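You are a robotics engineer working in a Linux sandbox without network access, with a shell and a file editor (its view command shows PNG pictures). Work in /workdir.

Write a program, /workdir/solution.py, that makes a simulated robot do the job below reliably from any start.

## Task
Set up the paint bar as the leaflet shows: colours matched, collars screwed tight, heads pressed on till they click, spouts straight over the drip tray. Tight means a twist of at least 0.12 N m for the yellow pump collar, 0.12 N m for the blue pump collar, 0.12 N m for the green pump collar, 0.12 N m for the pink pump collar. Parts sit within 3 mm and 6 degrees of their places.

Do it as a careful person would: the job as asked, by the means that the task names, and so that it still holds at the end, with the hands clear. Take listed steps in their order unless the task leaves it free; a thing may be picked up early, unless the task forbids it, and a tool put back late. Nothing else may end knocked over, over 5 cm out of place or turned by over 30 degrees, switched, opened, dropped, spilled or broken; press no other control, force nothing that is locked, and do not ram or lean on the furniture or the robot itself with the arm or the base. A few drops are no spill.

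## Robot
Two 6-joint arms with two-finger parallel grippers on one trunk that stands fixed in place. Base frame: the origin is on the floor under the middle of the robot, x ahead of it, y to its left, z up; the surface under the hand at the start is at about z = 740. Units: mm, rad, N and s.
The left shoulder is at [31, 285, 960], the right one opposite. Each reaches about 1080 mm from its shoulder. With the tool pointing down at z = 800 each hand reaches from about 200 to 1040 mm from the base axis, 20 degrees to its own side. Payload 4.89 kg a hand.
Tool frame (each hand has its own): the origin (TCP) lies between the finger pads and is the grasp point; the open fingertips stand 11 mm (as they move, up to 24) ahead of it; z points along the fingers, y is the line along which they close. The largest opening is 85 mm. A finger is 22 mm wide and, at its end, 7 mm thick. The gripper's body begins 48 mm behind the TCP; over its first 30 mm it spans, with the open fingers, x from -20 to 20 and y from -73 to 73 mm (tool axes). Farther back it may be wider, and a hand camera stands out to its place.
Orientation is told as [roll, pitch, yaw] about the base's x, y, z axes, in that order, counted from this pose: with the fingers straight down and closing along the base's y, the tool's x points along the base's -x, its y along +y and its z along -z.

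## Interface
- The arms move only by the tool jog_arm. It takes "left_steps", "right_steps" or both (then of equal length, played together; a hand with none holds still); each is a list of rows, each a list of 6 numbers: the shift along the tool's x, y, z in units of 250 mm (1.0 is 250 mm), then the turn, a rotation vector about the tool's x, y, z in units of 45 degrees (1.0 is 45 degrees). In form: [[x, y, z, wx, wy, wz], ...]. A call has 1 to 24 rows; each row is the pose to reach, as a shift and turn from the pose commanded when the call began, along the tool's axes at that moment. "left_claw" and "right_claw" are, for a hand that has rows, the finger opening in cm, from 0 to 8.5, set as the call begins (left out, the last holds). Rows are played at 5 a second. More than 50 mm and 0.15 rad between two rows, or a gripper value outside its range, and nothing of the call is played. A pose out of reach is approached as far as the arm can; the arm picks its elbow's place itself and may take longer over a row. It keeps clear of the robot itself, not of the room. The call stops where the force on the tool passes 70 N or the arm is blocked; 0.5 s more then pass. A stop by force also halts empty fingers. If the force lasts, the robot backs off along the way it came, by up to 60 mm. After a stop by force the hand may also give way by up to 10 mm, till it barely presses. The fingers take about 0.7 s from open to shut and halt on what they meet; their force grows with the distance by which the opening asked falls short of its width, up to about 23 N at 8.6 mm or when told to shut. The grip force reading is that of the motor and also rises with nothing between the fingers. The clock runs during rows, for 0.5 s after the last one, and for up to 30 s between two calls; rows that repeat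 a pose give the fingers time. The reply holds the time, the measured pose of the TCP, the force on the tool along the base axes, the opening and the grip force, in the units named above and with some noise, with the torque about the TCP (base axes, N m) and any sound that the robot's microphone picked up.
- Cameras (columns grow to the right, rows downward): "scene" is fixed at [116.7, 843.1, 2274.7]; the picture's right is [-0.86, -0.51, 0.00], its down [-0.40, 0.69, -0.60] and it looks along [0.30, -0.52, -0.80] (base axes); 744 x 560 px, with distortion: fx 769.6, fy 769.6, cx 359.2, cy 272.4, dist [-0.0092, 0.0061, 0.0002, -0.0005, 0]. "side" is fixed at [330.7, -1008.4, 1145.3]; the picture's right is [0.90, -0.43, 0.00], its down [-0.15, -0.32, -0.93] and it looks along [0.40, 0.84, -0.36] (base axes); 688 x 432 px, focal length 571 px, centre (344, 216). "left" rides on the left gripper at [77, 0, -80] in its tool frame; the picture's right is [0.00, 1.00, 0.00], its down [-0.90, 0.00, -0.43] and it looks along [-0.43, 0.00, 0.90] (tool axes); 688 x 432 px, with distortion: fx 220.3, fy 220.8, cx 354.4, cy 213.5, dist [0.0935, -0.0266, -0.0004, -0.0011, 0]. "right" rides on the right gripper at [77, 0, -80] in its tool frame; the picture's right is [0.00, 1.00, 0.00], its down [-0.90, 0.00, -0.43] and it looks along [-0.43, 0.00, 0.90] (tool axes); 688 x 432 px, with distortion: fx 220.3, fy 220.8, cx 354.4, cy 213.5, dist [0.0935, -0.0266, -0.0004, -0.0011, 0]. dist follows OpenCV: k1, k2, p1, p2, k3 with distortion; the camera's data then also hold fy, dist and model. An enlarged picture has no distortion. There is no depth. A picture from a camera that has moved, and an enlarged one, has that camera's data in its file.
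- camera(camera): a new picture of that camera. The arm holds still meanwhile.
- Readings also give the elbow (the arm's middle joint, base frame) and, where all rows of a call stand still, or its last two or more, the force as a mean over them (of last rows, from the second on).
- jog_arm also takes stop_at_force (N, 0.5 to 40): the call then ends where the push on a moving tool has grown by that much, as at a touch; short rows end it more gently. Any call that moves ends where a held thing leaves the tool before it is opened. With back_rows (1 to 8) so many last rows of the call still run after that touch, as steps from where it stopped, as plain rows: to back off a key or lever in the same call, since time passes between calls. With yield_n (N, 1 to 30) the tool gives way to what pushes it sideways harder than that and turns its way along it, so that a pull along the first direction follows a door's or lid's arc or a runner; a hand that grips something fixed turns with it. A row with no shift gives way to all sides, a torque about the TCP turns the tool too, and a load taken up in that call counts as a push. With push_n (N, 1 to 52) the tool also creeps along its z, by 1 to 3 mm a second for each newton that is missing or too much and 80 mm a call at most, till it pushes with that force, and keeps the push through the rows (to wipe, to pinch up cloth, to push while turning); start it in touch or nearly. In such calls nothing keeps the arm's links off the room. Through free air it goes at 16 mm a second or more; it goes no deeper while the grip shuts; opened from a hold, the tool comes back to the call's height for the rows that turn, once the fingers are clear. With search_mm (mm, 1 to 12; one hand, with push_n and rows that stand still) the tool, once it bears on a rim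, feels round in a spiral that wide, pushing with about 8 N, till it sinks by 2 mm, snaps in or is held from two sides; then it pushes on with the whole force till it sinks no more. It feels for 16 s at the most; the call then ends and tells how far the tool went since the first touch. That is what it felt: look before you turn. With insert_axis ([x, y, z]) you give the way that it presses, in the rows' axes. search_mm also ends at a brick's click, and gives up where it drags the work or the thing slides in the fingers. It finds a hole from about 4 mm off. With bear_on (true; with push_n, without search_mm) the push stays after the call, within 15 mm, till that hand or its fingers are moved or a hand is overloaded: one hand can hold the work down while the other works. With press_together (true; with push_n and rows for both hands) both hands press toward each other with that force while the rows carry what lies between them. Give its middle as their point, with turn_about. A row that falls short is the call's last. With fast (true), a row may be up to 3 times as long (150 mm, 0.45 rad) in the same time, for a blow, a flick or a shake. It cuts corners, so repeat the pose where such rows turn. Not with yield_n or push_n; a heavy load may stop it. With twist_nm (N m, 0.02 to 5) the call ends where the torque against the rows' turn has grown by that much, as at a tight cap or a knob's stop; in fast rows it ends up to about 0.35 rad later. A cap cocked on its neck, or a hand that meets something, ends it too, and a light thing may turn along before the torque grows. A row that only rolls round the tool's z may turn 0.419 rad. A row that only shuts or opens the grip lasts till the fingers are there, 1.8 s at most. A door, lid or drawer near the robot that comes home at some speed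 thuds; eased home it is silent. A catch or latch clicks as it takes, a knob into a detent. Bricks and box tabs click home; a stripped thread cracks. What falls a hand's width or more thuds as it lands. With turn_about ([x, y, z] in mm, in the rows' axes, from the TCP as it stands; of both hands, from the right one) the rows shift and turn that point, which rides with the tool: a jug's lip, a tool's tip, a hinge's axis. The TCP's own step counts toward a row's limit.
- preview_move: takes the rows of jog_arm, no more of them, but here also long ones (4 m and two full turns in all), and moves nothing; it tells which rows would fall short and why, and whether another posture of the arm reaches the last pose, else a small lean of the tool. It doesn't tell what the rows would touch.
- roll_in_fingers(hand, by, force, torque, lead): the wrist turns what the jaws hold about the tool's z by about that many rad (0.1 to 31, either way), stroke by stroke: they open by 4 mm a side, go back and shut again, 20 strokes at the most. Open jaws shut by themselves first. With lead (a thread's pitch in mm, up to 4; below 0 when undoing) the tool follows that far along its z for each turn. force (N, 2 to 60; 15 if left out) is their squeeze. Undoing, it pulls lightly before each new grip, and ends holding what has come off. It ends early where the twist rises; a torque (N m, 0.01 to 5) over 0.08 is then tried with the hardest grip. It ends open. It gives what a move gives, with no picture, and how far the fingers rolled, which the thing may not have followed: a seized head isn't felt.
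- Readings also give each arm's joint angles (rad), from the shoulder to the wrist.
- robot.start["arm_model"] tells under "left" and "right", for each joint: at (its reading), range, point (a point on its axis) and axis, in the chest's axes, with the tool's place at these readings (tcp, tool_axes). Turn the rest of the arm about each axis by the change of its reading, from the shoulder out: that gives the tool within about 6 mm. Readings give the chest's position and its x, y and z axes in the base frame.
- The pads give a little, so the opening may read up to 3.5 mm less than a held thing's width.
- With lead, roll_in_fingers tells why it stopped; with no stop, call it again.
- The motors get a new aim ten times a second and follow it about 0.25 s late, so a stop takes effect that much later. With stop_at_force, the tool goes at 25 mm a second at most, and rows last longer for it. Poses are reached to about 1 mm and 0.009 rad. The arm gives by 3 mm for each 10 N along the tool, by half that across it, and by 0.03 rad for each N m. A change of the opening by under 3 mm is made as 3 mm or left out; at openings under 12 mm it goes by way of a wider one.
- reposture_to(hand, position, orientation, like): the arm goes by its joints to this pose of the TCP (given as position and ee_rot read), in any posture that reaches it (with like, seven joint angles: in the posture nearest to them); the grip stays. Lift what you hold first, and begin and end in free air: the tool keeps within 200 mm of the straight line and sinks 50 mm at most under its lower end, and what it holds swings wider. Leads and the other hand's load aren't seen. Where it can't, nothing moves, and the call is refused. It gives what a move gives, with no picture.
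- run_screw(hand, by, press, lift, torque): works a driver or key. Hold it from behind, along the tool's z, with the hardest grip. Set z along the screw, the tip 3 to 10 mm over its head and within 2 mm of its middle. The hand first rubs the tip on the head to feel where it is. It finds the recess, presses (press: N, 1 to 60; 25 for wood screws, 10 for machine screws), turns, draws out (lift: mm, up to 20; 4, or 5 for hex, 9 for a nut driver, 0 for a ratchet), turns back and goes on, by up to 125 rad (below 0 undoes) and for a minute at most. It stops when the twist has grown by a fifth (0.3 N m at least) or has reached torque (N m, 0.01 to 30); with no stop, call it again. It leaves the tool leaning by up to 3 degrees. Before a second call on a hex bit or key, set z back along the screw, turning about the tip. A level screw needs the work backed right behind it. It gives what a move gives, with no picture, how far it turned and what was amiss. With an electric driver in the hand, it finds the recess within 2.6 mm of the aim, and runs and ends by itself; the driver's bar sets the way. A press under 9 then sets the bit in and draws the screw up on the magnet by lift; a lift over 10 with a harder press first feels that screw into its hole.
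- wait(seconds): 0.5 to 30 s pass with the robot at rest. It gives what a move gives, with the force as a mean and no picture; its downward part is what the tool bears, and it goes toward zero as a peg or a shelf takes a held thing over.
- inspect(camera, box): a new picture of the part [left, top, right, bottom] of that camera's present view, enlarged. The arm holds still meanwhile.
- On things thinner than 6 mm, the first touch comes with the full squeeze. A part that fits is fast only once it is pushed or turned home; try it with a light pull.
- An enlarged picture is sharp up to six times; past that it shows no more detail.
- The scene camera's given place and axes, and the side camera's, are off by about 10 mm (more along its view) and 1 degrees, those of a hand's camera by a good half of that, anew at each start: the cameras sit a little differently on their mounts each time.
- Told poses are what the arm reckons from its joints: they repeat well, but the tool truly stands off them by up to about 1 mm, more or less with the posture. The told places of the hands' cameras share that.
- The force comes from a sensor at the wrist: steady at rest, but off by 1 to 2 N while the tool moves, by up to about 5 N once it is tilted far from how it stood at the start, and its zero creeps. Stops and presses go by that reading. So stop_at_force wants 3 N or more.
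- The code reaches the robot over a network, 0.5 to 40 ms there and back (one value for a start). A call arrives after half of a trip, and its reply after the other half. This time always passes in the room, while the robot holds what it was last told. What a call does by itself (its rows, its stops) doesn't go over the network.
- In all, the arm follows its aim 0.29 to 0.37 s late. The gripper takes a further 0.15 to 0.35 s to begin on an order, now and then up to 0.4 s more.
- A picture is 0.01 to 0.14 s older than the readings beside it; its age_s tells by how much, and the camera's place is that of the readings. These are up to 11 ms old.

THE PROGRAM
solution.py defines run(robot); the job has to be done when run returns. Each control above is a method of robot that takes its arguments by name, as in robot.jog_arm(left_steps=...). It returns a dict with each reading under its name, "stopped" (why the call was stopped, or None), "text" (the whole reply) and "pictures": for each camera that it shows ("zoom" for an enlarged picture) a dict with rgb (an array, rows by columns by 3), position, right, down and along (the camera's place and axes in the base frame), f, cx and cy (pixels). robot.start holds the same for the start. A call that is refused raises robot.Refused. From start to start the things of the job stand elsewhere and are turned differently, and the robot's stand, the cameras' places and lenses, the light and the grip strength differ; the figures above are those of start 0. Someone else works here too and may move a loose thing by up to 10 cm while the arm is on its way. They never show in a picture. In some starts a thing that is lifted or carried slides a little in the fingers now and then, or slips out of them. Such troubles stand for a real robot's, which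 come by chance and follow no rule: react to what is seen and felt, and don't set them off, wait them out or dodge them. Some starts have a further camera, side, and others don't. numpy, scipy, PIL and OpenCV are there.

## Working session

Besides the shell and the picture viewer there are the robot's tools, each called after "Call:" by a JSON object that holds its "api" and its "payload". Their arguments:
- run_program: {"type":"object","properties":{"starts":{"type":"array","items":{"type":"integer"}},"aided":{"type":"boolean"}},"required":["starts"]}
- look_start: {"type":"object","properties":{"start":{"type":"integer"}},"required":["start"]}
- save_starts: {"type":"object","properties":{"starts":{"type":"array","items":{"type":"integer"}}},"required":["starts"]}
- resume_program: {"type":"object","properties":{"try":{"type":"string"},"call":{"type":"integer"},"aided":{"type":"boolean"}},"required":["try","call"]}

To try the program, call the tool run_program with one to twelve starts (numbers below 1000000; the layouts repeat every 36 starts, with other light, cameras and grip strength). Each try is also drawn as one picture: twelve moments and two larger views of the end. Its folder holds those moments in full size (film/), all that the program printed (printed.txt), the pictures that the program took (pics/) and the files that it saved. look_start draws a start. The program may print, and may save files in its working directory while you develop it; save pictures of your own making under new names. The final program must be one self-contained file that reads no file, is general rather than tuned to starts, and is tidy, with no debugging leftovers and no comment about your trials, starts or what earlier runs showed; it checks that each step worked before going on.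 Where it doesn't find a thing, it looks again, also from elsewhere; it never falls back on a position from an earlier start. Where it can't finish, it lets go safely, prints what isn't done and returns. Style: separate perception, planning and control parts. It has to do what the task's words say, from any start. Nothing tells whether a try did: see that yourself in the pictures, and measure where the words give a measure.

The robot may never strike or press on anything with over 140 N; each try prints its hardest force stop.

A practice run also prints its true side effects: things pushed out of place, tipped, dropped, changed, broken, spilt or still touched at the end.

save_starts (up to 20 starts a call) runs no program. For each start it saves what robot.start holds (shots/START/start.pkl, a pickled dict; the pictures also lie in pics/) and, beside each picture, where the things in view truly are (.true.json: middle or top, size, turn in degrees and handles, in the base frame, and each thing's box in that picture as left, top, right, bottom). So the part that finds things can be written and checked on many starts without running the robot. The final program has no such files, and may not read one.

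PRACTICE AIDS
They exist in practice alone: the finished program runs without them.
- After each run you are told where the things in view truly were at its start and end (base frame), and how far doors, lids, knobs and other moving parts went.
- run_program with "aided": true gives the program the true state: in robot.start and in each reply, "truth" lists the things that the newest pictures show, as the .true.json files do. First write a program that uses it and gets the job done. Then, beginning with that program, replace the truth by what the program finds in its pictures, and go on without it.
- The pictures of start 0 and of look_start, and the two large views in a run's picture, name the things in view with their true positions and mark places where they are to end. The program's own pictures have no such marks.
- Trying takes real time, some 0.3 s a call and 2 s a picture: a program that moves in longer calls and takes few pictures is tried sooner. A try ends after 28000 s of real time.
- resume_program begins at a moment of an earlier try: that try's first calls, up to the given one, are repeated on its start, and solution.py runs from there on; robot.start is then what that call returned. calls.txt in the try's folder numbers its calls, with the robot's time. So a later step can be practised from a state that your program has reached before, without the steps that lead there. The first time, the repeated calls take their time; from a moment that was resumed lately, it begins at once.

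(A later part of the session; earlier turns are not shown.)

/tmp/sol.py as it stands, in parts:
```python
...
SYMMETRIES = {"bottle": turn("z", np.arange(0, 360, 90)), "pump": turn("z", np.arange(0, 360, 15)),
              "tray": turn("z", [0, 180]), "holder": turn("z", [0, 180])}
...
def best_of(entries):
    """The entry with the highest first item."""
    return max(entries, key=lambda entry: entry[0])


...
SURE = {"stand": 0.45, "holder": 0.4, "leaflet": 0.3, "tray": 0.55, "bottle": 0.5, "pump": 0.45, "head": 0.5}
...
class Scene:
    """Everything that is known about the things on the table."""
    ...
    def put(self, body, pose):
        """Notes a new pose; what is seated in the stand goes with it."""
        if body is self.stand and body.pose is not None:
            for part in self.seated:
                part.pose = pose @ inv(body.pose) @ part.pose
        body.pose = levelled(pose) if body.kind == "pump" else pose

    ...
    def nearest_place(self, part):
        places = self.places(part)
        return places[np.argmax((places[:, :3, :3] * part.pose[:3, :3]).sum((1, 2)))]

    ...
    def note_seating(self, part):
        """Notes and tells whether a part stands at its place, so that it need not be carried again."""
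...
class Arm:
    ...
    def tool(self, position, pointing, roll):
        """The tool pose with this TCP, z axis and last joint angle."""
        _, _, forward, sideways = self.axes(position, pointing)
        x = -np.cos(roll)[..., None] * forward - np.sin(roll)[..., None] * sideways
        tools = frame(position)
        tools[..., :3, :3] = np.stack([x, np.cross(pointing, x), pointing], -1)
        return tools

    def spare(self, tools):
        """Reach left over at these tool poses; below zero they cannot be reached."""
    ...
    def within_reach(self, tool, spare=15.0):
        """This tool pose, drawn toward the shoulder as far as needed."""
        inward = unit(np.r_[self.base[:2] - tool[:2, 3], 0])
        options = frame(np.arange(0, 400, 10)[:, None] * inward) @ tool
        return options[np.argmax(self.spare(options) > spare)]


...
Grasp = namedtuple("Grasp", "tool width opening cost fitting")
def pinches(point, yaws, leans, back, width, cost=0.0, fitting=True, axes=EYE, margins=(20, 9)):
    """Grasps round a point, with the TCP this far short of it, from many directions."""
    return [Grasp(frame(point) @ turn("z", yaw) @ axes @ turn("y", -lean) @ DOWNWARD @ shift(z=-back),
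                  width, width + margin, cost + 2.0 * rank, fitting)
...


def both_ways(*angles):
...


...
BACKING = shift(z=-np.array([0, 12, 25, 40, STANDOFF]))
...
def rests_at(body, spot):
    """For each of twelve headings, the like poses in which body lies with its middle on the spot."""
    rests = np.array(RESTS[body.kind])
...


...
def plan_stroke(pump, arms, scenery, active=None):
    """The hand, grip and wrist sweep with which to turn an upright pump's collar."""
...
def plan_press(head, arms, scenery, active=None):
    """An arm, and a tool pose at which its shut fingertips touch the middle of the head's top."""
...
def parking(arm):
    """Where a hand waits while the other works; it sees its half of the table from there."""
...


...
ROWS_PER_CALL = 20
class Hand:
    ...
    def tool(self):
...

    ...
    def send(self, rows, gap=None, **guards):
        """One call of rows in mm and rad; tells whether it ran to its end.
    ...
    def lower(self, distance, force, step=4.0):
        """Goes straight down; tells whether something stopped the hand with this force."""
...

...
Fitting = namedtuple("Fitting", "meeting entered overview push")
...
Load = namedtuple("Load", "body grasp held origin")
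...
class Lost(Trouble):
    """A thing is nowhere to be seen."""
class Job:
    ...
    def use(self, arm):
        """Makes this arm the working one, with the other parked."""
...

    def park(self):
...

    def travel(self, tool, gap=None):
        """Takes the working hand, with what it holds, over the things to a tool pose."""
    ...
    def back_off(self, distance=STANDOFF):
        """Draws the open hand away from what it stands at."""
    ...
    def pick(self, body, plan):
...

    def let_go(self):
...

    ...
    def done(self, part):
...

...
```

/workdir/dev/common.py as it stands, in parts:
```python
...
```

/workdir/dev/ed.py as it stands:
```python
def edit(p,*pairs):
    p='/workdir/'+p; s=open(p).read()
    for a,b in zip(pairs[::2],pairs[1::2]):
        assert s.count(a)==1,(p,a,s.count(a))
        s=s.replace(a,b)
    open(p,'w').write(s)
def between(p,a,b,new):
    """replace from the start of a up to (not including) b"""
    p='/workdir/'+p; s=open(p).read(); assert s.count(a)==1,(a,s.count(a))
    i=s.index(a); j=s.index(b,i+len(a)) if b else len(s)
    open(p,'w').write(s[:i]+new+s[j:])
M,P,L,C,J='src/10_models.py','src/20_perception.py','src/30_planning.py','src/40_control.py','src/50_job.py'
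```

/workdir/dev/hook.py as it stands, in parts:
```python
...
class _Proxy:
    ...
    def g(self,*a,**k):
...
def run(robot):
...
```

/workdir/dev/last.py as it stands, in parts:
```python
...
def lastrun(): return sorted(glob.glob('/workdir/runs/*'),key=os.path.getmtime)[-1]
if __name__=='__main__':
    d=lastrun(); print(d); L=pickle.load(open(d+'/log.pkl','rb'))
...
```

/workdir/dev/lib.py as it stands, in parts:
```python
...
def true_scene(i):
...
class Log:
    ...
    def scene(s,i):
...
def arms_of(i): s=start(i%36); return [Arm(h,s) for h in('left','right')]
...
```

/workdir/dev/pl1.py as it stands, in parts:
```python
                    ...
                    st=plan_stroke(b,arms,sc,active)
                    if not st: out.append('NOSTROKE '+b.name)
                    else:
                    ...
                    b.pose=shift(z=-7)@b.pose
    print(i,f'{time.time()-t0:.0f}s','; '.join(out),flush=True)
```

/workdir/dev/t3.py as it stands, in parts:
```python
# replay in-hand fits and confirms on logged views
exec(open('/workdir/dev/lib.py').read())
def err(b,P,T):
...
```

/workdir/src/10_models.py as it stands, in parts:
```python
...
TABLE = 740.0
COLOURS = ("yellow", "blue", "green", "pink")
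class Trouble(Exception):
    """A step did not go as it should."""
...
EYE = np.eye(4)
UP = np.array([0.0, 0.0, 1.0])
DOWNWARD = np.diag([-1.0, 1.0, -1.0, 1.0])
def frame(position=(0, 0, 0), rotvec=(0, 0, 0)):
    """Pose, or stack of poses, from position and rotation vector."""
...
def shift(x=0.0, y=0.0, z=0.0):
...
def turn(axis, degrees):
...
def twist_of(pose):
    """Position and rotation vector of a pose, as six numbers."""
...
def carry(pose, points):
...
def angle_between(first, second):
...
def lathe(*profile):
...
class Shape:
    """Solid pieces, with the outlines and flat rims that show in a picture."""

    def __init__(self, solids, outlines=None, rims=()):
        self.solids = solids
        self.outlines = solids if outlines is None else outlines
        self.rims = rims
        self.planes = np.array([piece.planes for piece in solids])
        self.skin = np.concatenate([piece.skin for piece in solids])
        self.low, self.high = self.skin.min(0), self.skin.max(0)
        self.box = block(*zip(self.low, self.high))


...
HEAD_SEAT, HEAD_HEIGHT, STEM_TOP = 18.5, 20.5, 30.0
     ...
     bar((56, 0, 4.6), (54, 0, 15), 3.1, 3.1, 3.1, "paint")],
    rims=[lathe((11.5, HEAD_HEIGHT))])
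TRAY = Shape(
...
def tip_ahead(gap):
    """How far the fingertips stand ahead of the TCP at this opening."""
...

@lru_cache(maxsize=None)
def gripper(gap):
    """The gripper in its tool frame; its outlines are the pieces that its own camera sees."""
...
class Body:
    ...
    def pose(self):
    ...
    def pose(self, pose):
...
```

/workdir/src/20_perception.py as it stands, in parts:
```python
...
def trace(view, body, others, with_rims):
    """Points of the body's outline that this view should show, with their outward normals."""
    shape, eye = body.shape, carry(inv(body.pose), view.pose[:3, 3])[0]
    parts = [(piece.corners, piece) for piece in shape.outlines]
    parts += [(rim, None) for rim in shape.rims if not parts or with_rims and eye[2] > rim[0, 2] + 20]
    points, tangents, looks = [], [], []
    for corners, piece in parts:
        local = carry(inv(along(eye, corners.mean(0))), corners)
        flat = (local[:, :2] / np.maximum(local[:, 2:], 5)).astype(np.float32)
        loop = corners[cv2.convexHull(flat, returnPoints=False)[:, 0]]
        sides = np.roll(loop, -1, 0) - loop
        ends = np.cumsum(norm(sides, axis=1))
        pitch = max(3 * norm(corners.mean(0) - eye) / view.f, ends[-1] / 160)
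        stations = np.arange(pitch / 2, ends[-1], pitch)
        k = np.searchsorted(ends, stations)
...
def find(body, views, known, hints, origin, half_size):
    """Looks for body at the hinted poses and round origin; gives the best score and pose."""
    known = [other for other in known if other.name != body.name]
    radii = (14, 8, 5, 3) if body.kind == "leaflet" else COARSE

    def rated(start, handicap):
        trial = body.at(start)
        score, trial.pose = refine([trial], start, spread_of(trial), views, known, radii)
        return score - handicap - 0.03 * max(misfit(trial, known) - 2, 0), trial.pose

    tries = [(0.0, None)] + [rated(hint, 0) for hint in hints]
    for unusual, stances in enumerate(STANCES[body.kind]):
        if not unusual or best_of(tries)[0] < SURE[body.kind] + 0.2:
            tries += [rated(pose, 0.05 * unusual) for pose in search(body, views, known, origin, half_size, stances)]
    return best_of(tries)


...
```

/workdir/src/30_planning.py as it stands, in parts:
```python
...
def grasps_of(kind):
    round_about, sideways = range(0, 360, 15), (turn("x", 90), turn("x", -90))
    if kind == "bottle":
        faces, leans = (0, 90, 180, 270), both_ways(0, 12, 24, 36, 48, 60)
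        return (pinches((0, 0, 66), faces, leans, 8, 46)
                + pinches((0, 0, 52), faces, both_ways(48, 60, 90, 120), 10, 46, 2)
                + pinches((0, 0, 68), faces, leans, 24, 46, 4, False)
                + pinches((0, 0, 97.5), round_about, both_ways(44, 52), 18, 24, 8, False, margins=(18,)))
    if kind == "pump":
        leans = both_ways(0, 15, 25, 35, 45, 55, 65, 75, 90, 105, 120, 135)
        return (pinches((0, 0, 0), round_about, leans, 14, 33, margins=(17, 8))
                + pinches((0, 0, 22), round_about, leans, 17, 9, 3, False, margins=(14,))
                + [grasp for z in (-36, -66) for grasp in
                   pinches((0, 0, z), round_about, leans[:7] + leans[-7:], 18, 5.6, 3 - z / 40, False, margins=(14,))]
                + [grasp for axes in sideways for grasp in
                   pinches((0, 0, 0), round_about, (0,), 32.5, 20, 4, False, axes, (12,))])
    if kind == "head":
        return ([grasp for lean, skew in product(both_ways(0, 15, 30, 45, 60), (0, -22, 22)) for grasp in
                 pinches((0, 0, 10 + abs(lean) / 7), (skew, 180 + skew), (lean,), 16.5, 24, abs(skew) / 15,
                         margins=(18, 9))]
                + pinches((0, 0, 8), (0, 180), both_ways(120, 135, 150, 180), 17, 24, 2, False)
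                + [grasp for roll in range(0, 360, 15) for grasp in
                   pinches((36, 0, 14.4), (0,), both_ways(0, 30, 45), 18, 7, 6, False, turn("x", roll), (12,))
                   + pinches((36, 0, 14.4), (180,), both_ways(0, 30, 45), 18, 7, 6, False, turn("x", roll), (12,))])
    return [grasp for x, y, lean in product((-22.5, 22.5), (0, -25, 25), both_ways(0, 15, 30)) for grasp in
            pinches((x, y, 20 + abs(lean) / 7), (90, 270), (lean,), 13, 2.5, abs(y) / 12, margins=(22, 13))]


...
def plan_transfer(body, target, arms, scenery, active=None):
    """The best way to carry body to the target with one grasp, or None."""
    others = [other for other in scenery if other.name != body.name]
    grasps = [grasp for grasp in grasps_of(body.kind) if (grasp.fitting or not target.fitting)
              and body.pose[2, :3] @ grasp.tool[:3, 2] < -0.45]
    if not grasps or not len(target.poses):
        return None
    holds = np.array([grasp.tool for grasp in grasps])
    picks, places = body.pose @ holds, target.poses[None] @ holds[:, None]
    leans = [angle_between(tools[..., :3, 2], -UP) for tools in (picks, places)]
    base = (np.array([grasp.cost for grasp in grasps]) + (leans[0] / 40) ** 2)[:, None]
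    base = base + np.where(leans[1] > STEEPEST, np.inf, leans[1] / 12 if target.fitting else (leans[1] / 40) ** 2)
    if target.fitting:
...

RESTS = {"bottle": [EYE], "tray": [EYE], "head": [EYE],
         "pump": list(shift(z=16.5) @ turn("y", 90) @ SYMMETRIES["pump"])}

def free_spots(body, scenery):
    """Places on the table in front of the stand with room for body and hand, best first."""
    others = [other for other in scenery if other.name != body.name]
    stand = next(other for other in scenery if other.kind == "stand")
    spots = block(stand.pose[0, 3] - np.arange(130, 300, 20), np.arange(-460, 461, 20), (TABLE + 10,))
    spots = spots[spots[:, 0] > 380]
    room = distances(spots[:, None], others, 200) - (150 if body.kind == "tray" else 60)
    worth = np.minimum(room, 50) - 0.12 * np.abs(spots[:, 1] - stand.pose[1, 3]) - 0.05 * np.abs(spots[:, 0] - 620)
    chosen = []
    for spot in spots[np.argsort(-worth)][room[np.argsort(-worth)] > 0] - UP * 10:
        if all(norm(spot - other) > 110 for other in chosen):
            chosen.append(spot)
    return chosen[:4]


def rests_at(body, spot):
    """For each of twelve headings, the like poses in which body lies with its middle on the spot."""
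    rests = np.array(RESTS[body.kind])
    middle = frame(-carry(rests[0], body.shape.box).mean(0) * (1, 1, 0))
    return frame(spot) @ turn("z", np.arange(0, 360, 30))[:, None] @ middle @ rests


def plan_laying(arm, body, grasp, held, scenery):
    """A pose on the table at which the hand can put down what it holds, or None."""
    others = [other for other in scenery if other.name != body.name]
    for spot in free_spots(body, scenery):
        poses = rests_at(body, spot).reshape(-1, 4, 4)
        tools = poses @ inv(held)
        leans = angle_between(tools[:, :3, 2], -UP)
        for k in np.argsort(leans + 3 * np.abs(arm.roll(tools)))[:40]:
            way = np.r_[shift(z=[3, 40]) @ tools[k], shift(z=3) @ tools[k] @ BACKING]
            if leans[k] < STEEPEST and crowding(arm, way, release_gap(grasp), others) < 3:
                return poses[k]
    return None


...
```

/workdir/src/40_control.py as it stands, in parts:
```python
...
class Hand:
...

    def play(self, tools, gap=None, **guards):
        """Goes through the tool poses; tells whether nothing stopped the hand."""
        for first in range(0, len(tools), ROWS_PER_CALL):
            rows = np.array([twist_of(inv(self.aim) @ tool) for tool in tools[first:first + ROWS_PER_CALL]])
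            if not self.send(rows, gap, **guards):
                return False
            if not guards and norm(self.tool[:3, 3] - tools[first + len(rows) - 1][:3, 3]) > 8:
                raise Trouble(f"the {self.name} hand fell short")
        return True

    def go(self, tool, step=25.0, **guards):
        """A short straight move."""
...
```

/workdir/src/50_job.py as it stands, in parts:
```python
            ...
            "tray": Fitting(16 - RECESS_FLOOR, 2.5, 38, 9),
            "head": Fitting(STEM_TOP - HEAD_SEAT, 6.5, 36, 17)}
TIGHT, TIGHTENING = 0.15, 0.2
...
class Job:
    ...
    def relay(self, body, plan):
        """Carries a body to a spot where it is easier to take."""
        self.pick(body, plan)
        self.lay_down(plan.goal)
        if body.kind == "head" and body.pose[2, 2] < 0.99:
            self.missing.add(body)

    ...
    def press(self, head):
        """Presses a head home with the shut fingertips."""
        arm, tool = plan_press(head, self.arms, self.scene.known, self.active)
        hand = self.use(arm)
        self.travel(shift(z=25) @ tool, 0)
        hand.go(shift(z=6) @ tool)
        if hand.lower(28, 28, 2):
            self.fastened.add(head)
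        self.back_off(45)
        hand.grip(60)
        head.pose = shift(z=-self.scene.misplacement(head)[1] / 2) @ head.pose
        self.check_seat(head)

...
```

View /workdir/view/x.png

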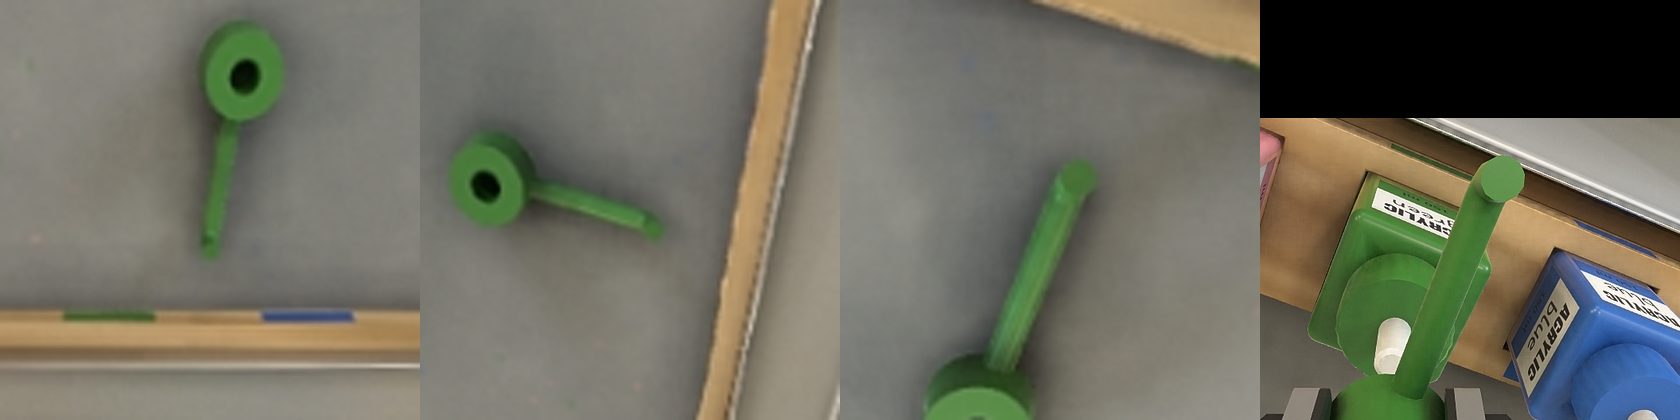

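```bash
cd /workdir && python - <<'E'
exec(open('dev/ed.py').read())
edit(M,"rims=[lathe((11.5, HEAD_HEIGHT))]","rims=[lathe((11.5, HEAD_HEIGHT)), lathe((12, 0)), lathe((4.7, 0))]",
'''"""Solid pieces, with the outlines and flat rims that show in a picture."""''','''"""Solid pieces, with the outlines and level rims that show in a picture; rims at z = 0 face down."""''')
edit(P,'''    parts += [(rim, None) for rim in shape.rims if not parts or with_rims and eye[2] > rim[0, 2] + 20]
''','''    parts += [(rim, None) for rim in shape.rims
              if not parts or with_rims and (eye[2] > rim[0, 2] + 20 if rim[0, 2] else eye[2] < -20)]
''',"if not unusual or best_of(tries)[0] < SURE[body.kind] + 0.2:","""if not unusual or best_of(tries)[0] < (0.82 if hints else SURE[body.kind] + 0.2):""")
edit(L,'''@lru_cache(maxsize=None)
def grasps_of(kind):''','''def end_to_end(skews, rolls, height, aside, depth, cost):
    """Grasps of a head between its back and its nozzle, which lies aside and this deep in the pad."""
    return [Grasp(shift(55, 0, height) @ turn("z", skew) @ shift(-32) @ turn("x", roll) @ turn("z", yaw)
                  @ DOWNWARD @ shift(side * aside, 0, depth - tip_ahead(71)), 71, 82, cost, False)
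            for skew, roll, yaw, side in product(skews, rolls, (90, 270), (1, -1) if aside else (1,))]


@lru_cache(maxsize=None)
def grasps_of(kind):''',
'''                + pinches((0, 0, 8), (0, 180), both_ways(120, 135, 150, 180), 17, 24, 2, False)
                + [grasp for roll in range(0, 360, 15) for grasp in
                   pinches((36, 0, 14.4), (0,), both_ways(0, 30, 45), 18, 7, 6, False, turn("x", roll), (12,))
                   + pinches((36, 0, 14.4), (180,), both_ways(0, 30, 45), 18, 7, 6, False, turn("x", roll), (12,))])
''','''                + pinches((0, 0, 8), (0, 180), (180,), 17, 24, 2, False)
                + [grasp for roll, yaw in product(range(0, 360, 15), (0, 180)) for grasp in
                   pinches((36, 0, 14.4), (0,), both_ways(0, 30, 45), 18, 7, 6, False,
                           turn("x", roll) @ turn("z", yaw), (12,))]
                + end_to_end((0,), both_ways(125, 135, 145), 8, 0, 3.5, 2)
                + end_to_end((10, -10), both_ways(45), 13, 9.5, 1.5, 2)
                + end_to_end((10, -10), both_ways(90), 10, 0, 2.1, 3))
''')
between(L,"RESTS = {","def free_spots",'''# How a thing is laid down: as it should lie and, for a head, so that it drops back onto its base.
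RESTS = {"bottle": [EYE], "tray": [EYE], "pump": shift(z=16.5) @ turn("y", 90) @ SYMMETRIES["pump"],
         "head": [EYE, shift(z=4), shift(z=6) @ turn("x", 30), shift(z=6) @ turn("x", -30)]}
HEAD_ON_SIDE = shift(z=13) @ turn("x", np.array([90, -90]))


''')
between(L,"def rests_at","def plan_laying",'''def rests_at(body, spot):
    """For each of twelve headings, the poses in which body is laid with its middle on the spot.

    A head that is upside down cannot be righted at once, and is laid on its side."""
    rests = np.array(HEAD_ON_SIDE if body.kind == "head" and body.pose[2, 2] < -0.5 else RESTS[body.kind])
    middle = frame(-carry(rests[0], body.shape.box).mean(0) * (1, 1, 0))
    return frame(spot) @ turn("z", np.arange(0, 360, 30))[:, None] @ middle @ rests


''')
edit(L,'''    others = [other for other in scenery if other.name != body.name]
    best = None
    for spot in free_spots''','''    others = [other for other in scenery if other.name != body.name]
    best, target = None, target if body.pose[2, 2] > -0.5 or body.kind != "head" else None
    for spot in free_spots''')
edit(J,'''"head": Fitting(STEM_TOP - HEAD_SEAT, 6.5, 36, 17)}''','''"head": Fitting(STEM_TOP - HEAD_SEAT, 6.5, 36, 13.5)}''',
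'''        if hand.lower(28, 28, 2):
            self.fastened.add(head)
''','''        if not hand.lower(22, 4, 2):
            raise Trouble(f"the fingertips missed the {head.name}")
        hand.send(np.zeros((8, 6)), push_n=26, insert_axis=(-hand.aim[2, :3]).tolist())
        self.fastened.add(head)
''','''        if body.kind == "head" and body.pose[2, 2] < 0.99:
''','''        if body.kind == "head" and not plan.grasp.fitting:
''')
between(C,"    def play(","    def go(",'''    def play(self, tools, gap=None, **guards):
        """Goes through the tool poses; tells whether nothing stopped the hand."""
        for first in range(0, len(tools), ROWS_PER_CALL):
            batch = tools[first:first + ROWS_PER_CALL]
            if not self.send(np.array([twist_of(inv(self.aim) @ tool) for tool in batch]), gap, **guards):
                return False
            if not guards and norm(self.tool[:3, 3] - batch[-1][:3, 3]) > 12:
                raise Trouble(f"the {self.name} hand fell short")
        return True

''')
E
cat > dev/pl2.py <<'E'
# kinematic run of the whole job on true layouts
exec(open('/workdir/dev/lib.py').read())
class FH:
    def __init__(s,arm): s.arm=arm; s.name=arm.name; s.aim=s.tool=parking(arm); s.gap=85
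    def play(s,tools,gap=None,**k): s.aim=s.tool=tools[-1]; s.gap=s.gap if gap is None else gap; return True
    def go(s,tool,*a,**k):
        if s.arm.spare(tool)<-6: OUT.append('REACH')
        s.aim=s.tool=tool; return True
    def grip(s,g): s.gap=g
def desc(p,b):
    pk=b.pose@p.grasp.tool; pl=p.goal@p.grasp.tool
    return f"{b.name} {p.arm.name[0]} w{p.grasp.width:.0f}/{p.grasp.opening:.0f} {angle_between(pk[:3,2],-UP):.0f}>{angle_between(pl[:3,2],-UP):.0f} c{p.cost:.0f}"
class Dry(Job):
    def __init__(s,i,edit=None):
        s.arms=arms_of(i); s.hands=[FH(a) for a in s.arms]; s.scene=sc=Scene(); s.hand=s.load=None; s.missing=set(); s.fastened=set()
        s.effort=dict.fromkeys(sc.parts+[sc.holder],0.); B=true_scene(i); sc.pockets={c:3-k for k,c in enumerate(COLOURS)}; s.homes={}
        for b in [sc.stand,sc.room,sc.leaflet,sc.holder]+sc.parts:
            if b.name in B: sc.put(b,B[b.name].pose)
            else: OUT.append('no '+b.name); s.missing.add(b)
    def survey(s): pass
    def inspect(s): pass
    def look_for(s,b):
        if b.pose is None: raise Lost('lost '+b.name)
        s.missing.discard(b)
    def take(s,b,p):
        s.use(p.arm); s.travel(b.pose@p.grasp.tool@BACKING[-1],p.grasp.opening); s.hand.go(b.pose@p.grasp.tool); s.hand.gap=p.grasp.width
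        s.load=Load(b,p.grasp,inv(p.grasp.tool),b.pose)
    def check_grip(s): pass
    def check_load(s,p): pass
    def recover(s,b): s.load=None
    def lay_down(s,pose):
        s.travel(s.hand.arm.within_reach(shift(z=50)@pose@inv(s.load.held),0)); s.hand.go(pose@inv(s.load.held)); b=s.load.body; s.let_go()
        if b.kind=='head':
            yaw=np.degrees(np.arctan2(pose[1,0],pose[0,0])); base=shift(*pose[:2,3],TABLE)@turn('z',yaw)
            b.pose=base if pose[2,2]>.7 else base@shift(z=12.5)@turn('y',10)@turn('x',90*np.sign(pose[2,1]))
    def relay(s,b,p): OUT.append('relay '+desc(p,b)); Job.relay(s,b,p)
    def seat(s,b,p):
        if p.cost>11: OUT.append(desc(p,b))
        s.pick(b,p); s.travel(shift(z=s.target(b).rise)@p.goal@p.grasp.tool); s.hand.go(p.goal@p.grasp.tool); s.let_go(); s.scene.note_seating(b)
        if b.kind=='head': s.fastened.add(b); plan_press(b,s.arms,s.scene.known)
    def screw(s,b):
        st=plan_stroke(b,s.arms,s.scene.known,s.active)
        if not st: raise Lost('NOSTROKE')
        if st.span<300: OUT.append(f'stroke {b.colour} {st.span}/{angle_between(st.grip[:3,2],-UP):.0f}')
        h=s.use(st.arm); g=turn('z',st.start)@st.grip
        s.travel(h.arm.within_reach(frame(b.pose[:3,3])@g@shift(z=-45),1),48); b.pose=s.scene.nearest_place(b); h.go(frame(b.pose[:3,3])@g); h.gap=43; s.back_off(); s.fastened.add(b)
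_pr=print
def print(*a): OUT.append('!'+str(a[0]))
if __name__=='__main__':
  for i in map(int,sys.argv[1:]) if sys.argv[1:] else range(36):
    OUT=[]; t0=time.time(); j=Dry(i); j.run(); j.park()
    _pr(i,f'{time.time()-t0:.0f}s','; '.join(OUT),*['UNDONE '+p.name for p in j.scene.parts if not j.done(p)],flush=True)
E
(python dev/pl2.py $(seq 0 2 35) > /tmp/e.txt 2>&1 &) ; python dev/pl2.py $(seq 1 2 35) > /tmp/o.txt 2>&1; sleep 15; sort -n /tmp/e.txt /tmp/o.txt | awk 'NF>2'
```

```text
    OUT=[]; t0=time.time(); j=Dry(i); j.run(); j.park()
    s.effort=dict.fromkeys(sc.parts+[sc.holder],0.); B=true_scene(i); sc.pockets={c:3-k for k,c in enumerate(COLOURS)}; s.homes={}
  File "/workdir/dev/pl2.py", line 16, in __init__
  File "/workdir/dev/pl2.py", line 51, in <module>
  File "<string>", line 36, in true_scene
0 10s relay yellow pump r w33/50 2>0 c0; relay blue pump r w33/50 17>15 c2
Traceback (most recent call last):
1 15s relay yellow pump r w33/50 2>0 c2; relay blue pump r w6/20 2>0 c5; relay pink pump r w6/20 0>0 c4
2 10s relay pink pump r w33/50 2>0 c0; relay yellow pump r w9/23 15>0 c3
3 7s yellow pump r w33/50 35>55 c13; relay pink pump r w33/50 0>0 c0
4 16s relay green head l w24/42 45>45 c5; relay green pump r w33/50 13>15 c1; relay blue pump r w6/20 0>0 c5; relay yellow pump r w20/32 15>0 c7; pink head r w24/42 15>15 c11
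5 41s relay pink pump r w33/50 2>0 c0; relay blue pump r w33/50 17>15 c0; relay pink head r w7/19 15>15 c6; relay green pump r w33/50 15>0 c3
6 17s relay pink pump r w33/50 2>0 c2; relay blue pump r w33/50 15>0 c1; relay yellow pump r w33/50 17>15 c2; relay green pump r w20/32 15>0 c4
7 8s relay green pump r w6/20 15>0 c4
8 31s relay yellow head r w24/42 30>30 c5; relay yellow pump r w33/50 13>15 c4; relay green pump r w6/20 2>0 c5; relay pink pump r w20/32 0>0 c6
9 13s yellow pump r w33/41 43>45 c11; relay blue pump l w33/50 2>0 c0; relay pink pump l w6/20 0>0 c4
10 14s relay yellow pump r w33/41 17>15 c3; relay blue pump l w33/50 2>0 c4; relay pink pump r w6/20 15>0 c6
11 15s pink pump r w33/41 43>45 c16; relay blue pump r w33/50 2>0 c0; relay yellow pump r w33/50 2>0 c0; relay green pump r w6/20 15>0 c4
12 10s relay blue pump r w33/50 32>30 c3; relay yellow pump l w6/20 2>0 c4
13 15s relay green pump r w33/50 2>0 c2; relay yellow pump r w6/20 2>0 c4; relay blue pump r w20/32 2>0 c4
14 72s relay blue pump l w20/32 30>0 c6; relay pink pump r w20/32 15>0 c9 UNDONE green pump UNDONE green head
15 9s relay green pump r w33/50 2>0 c0; relay blue pump r w33/50 13>15 c1
16 9s pink pump r w33/41 33>55 c15; relay yellow pump r w6/20 3>0 c4; relay green pump r w6/20 20>15 c4
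17 5s relay pink pump r w33/50 2>0 c0
19 7s no holder; relay blue pump r w9/23 30>0 c6; relay yellow head r w24/42 0>0 c3
21 9s relay pink pump r w33/50 0>0 c3; relay green pump r w9/23 15>0 c4; yellow head r w24/33 15>15 c12; relay green head l w71/82 45>16 c6
23 14s relay yellow pump l w33/50 17>15 c0; relay pink pump r w33/50 2>0 c2; relay green pump l w9/23 15>0 c3
25 4s no holder; yellow pump r w33/41 33>55 c15; relay pink pump l w33/50 0>0 c0
27 10s relay blue pump r w33/50 2>0 c0; relay pink pump r w6/20 0>0 c7
29 16s relay blue pump r w33/50 13>15 c2; relay pink bottle l w24/42 52>52 c11; relay pink pump r w33/50 2>0 c0; relay yellow pump r w20/32 15>0 c4
```

```bash
cd /workdir && ls && ls dev src && wc -l src/*
```

```text
dev
pics
runs
shots
solution.py
src
start0
view
dev:
build.sh
col.py
collect.py
common.py
e1.py
e2.py
e3.py
e4.py
ed.py
g1.py
g2.py
g3.py
geo.py
he_left0.npy
he_right0.npy
hook.py
last.py
lib.py
maps.py
p1.py
pl1.py
pl2.py
t1.py
t2.py
t3.py
tr.sh
xlib.py
xlib2.py

src:
10_models.py
20_perception.py
30_planning.py
40_control.py
50_job.py
  259 src/10_models.py
  595 src/20_perception.py
  433 src/30_planning.py
  108 src/40_control.py
  529 src/50_job.py
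 1924 total
```

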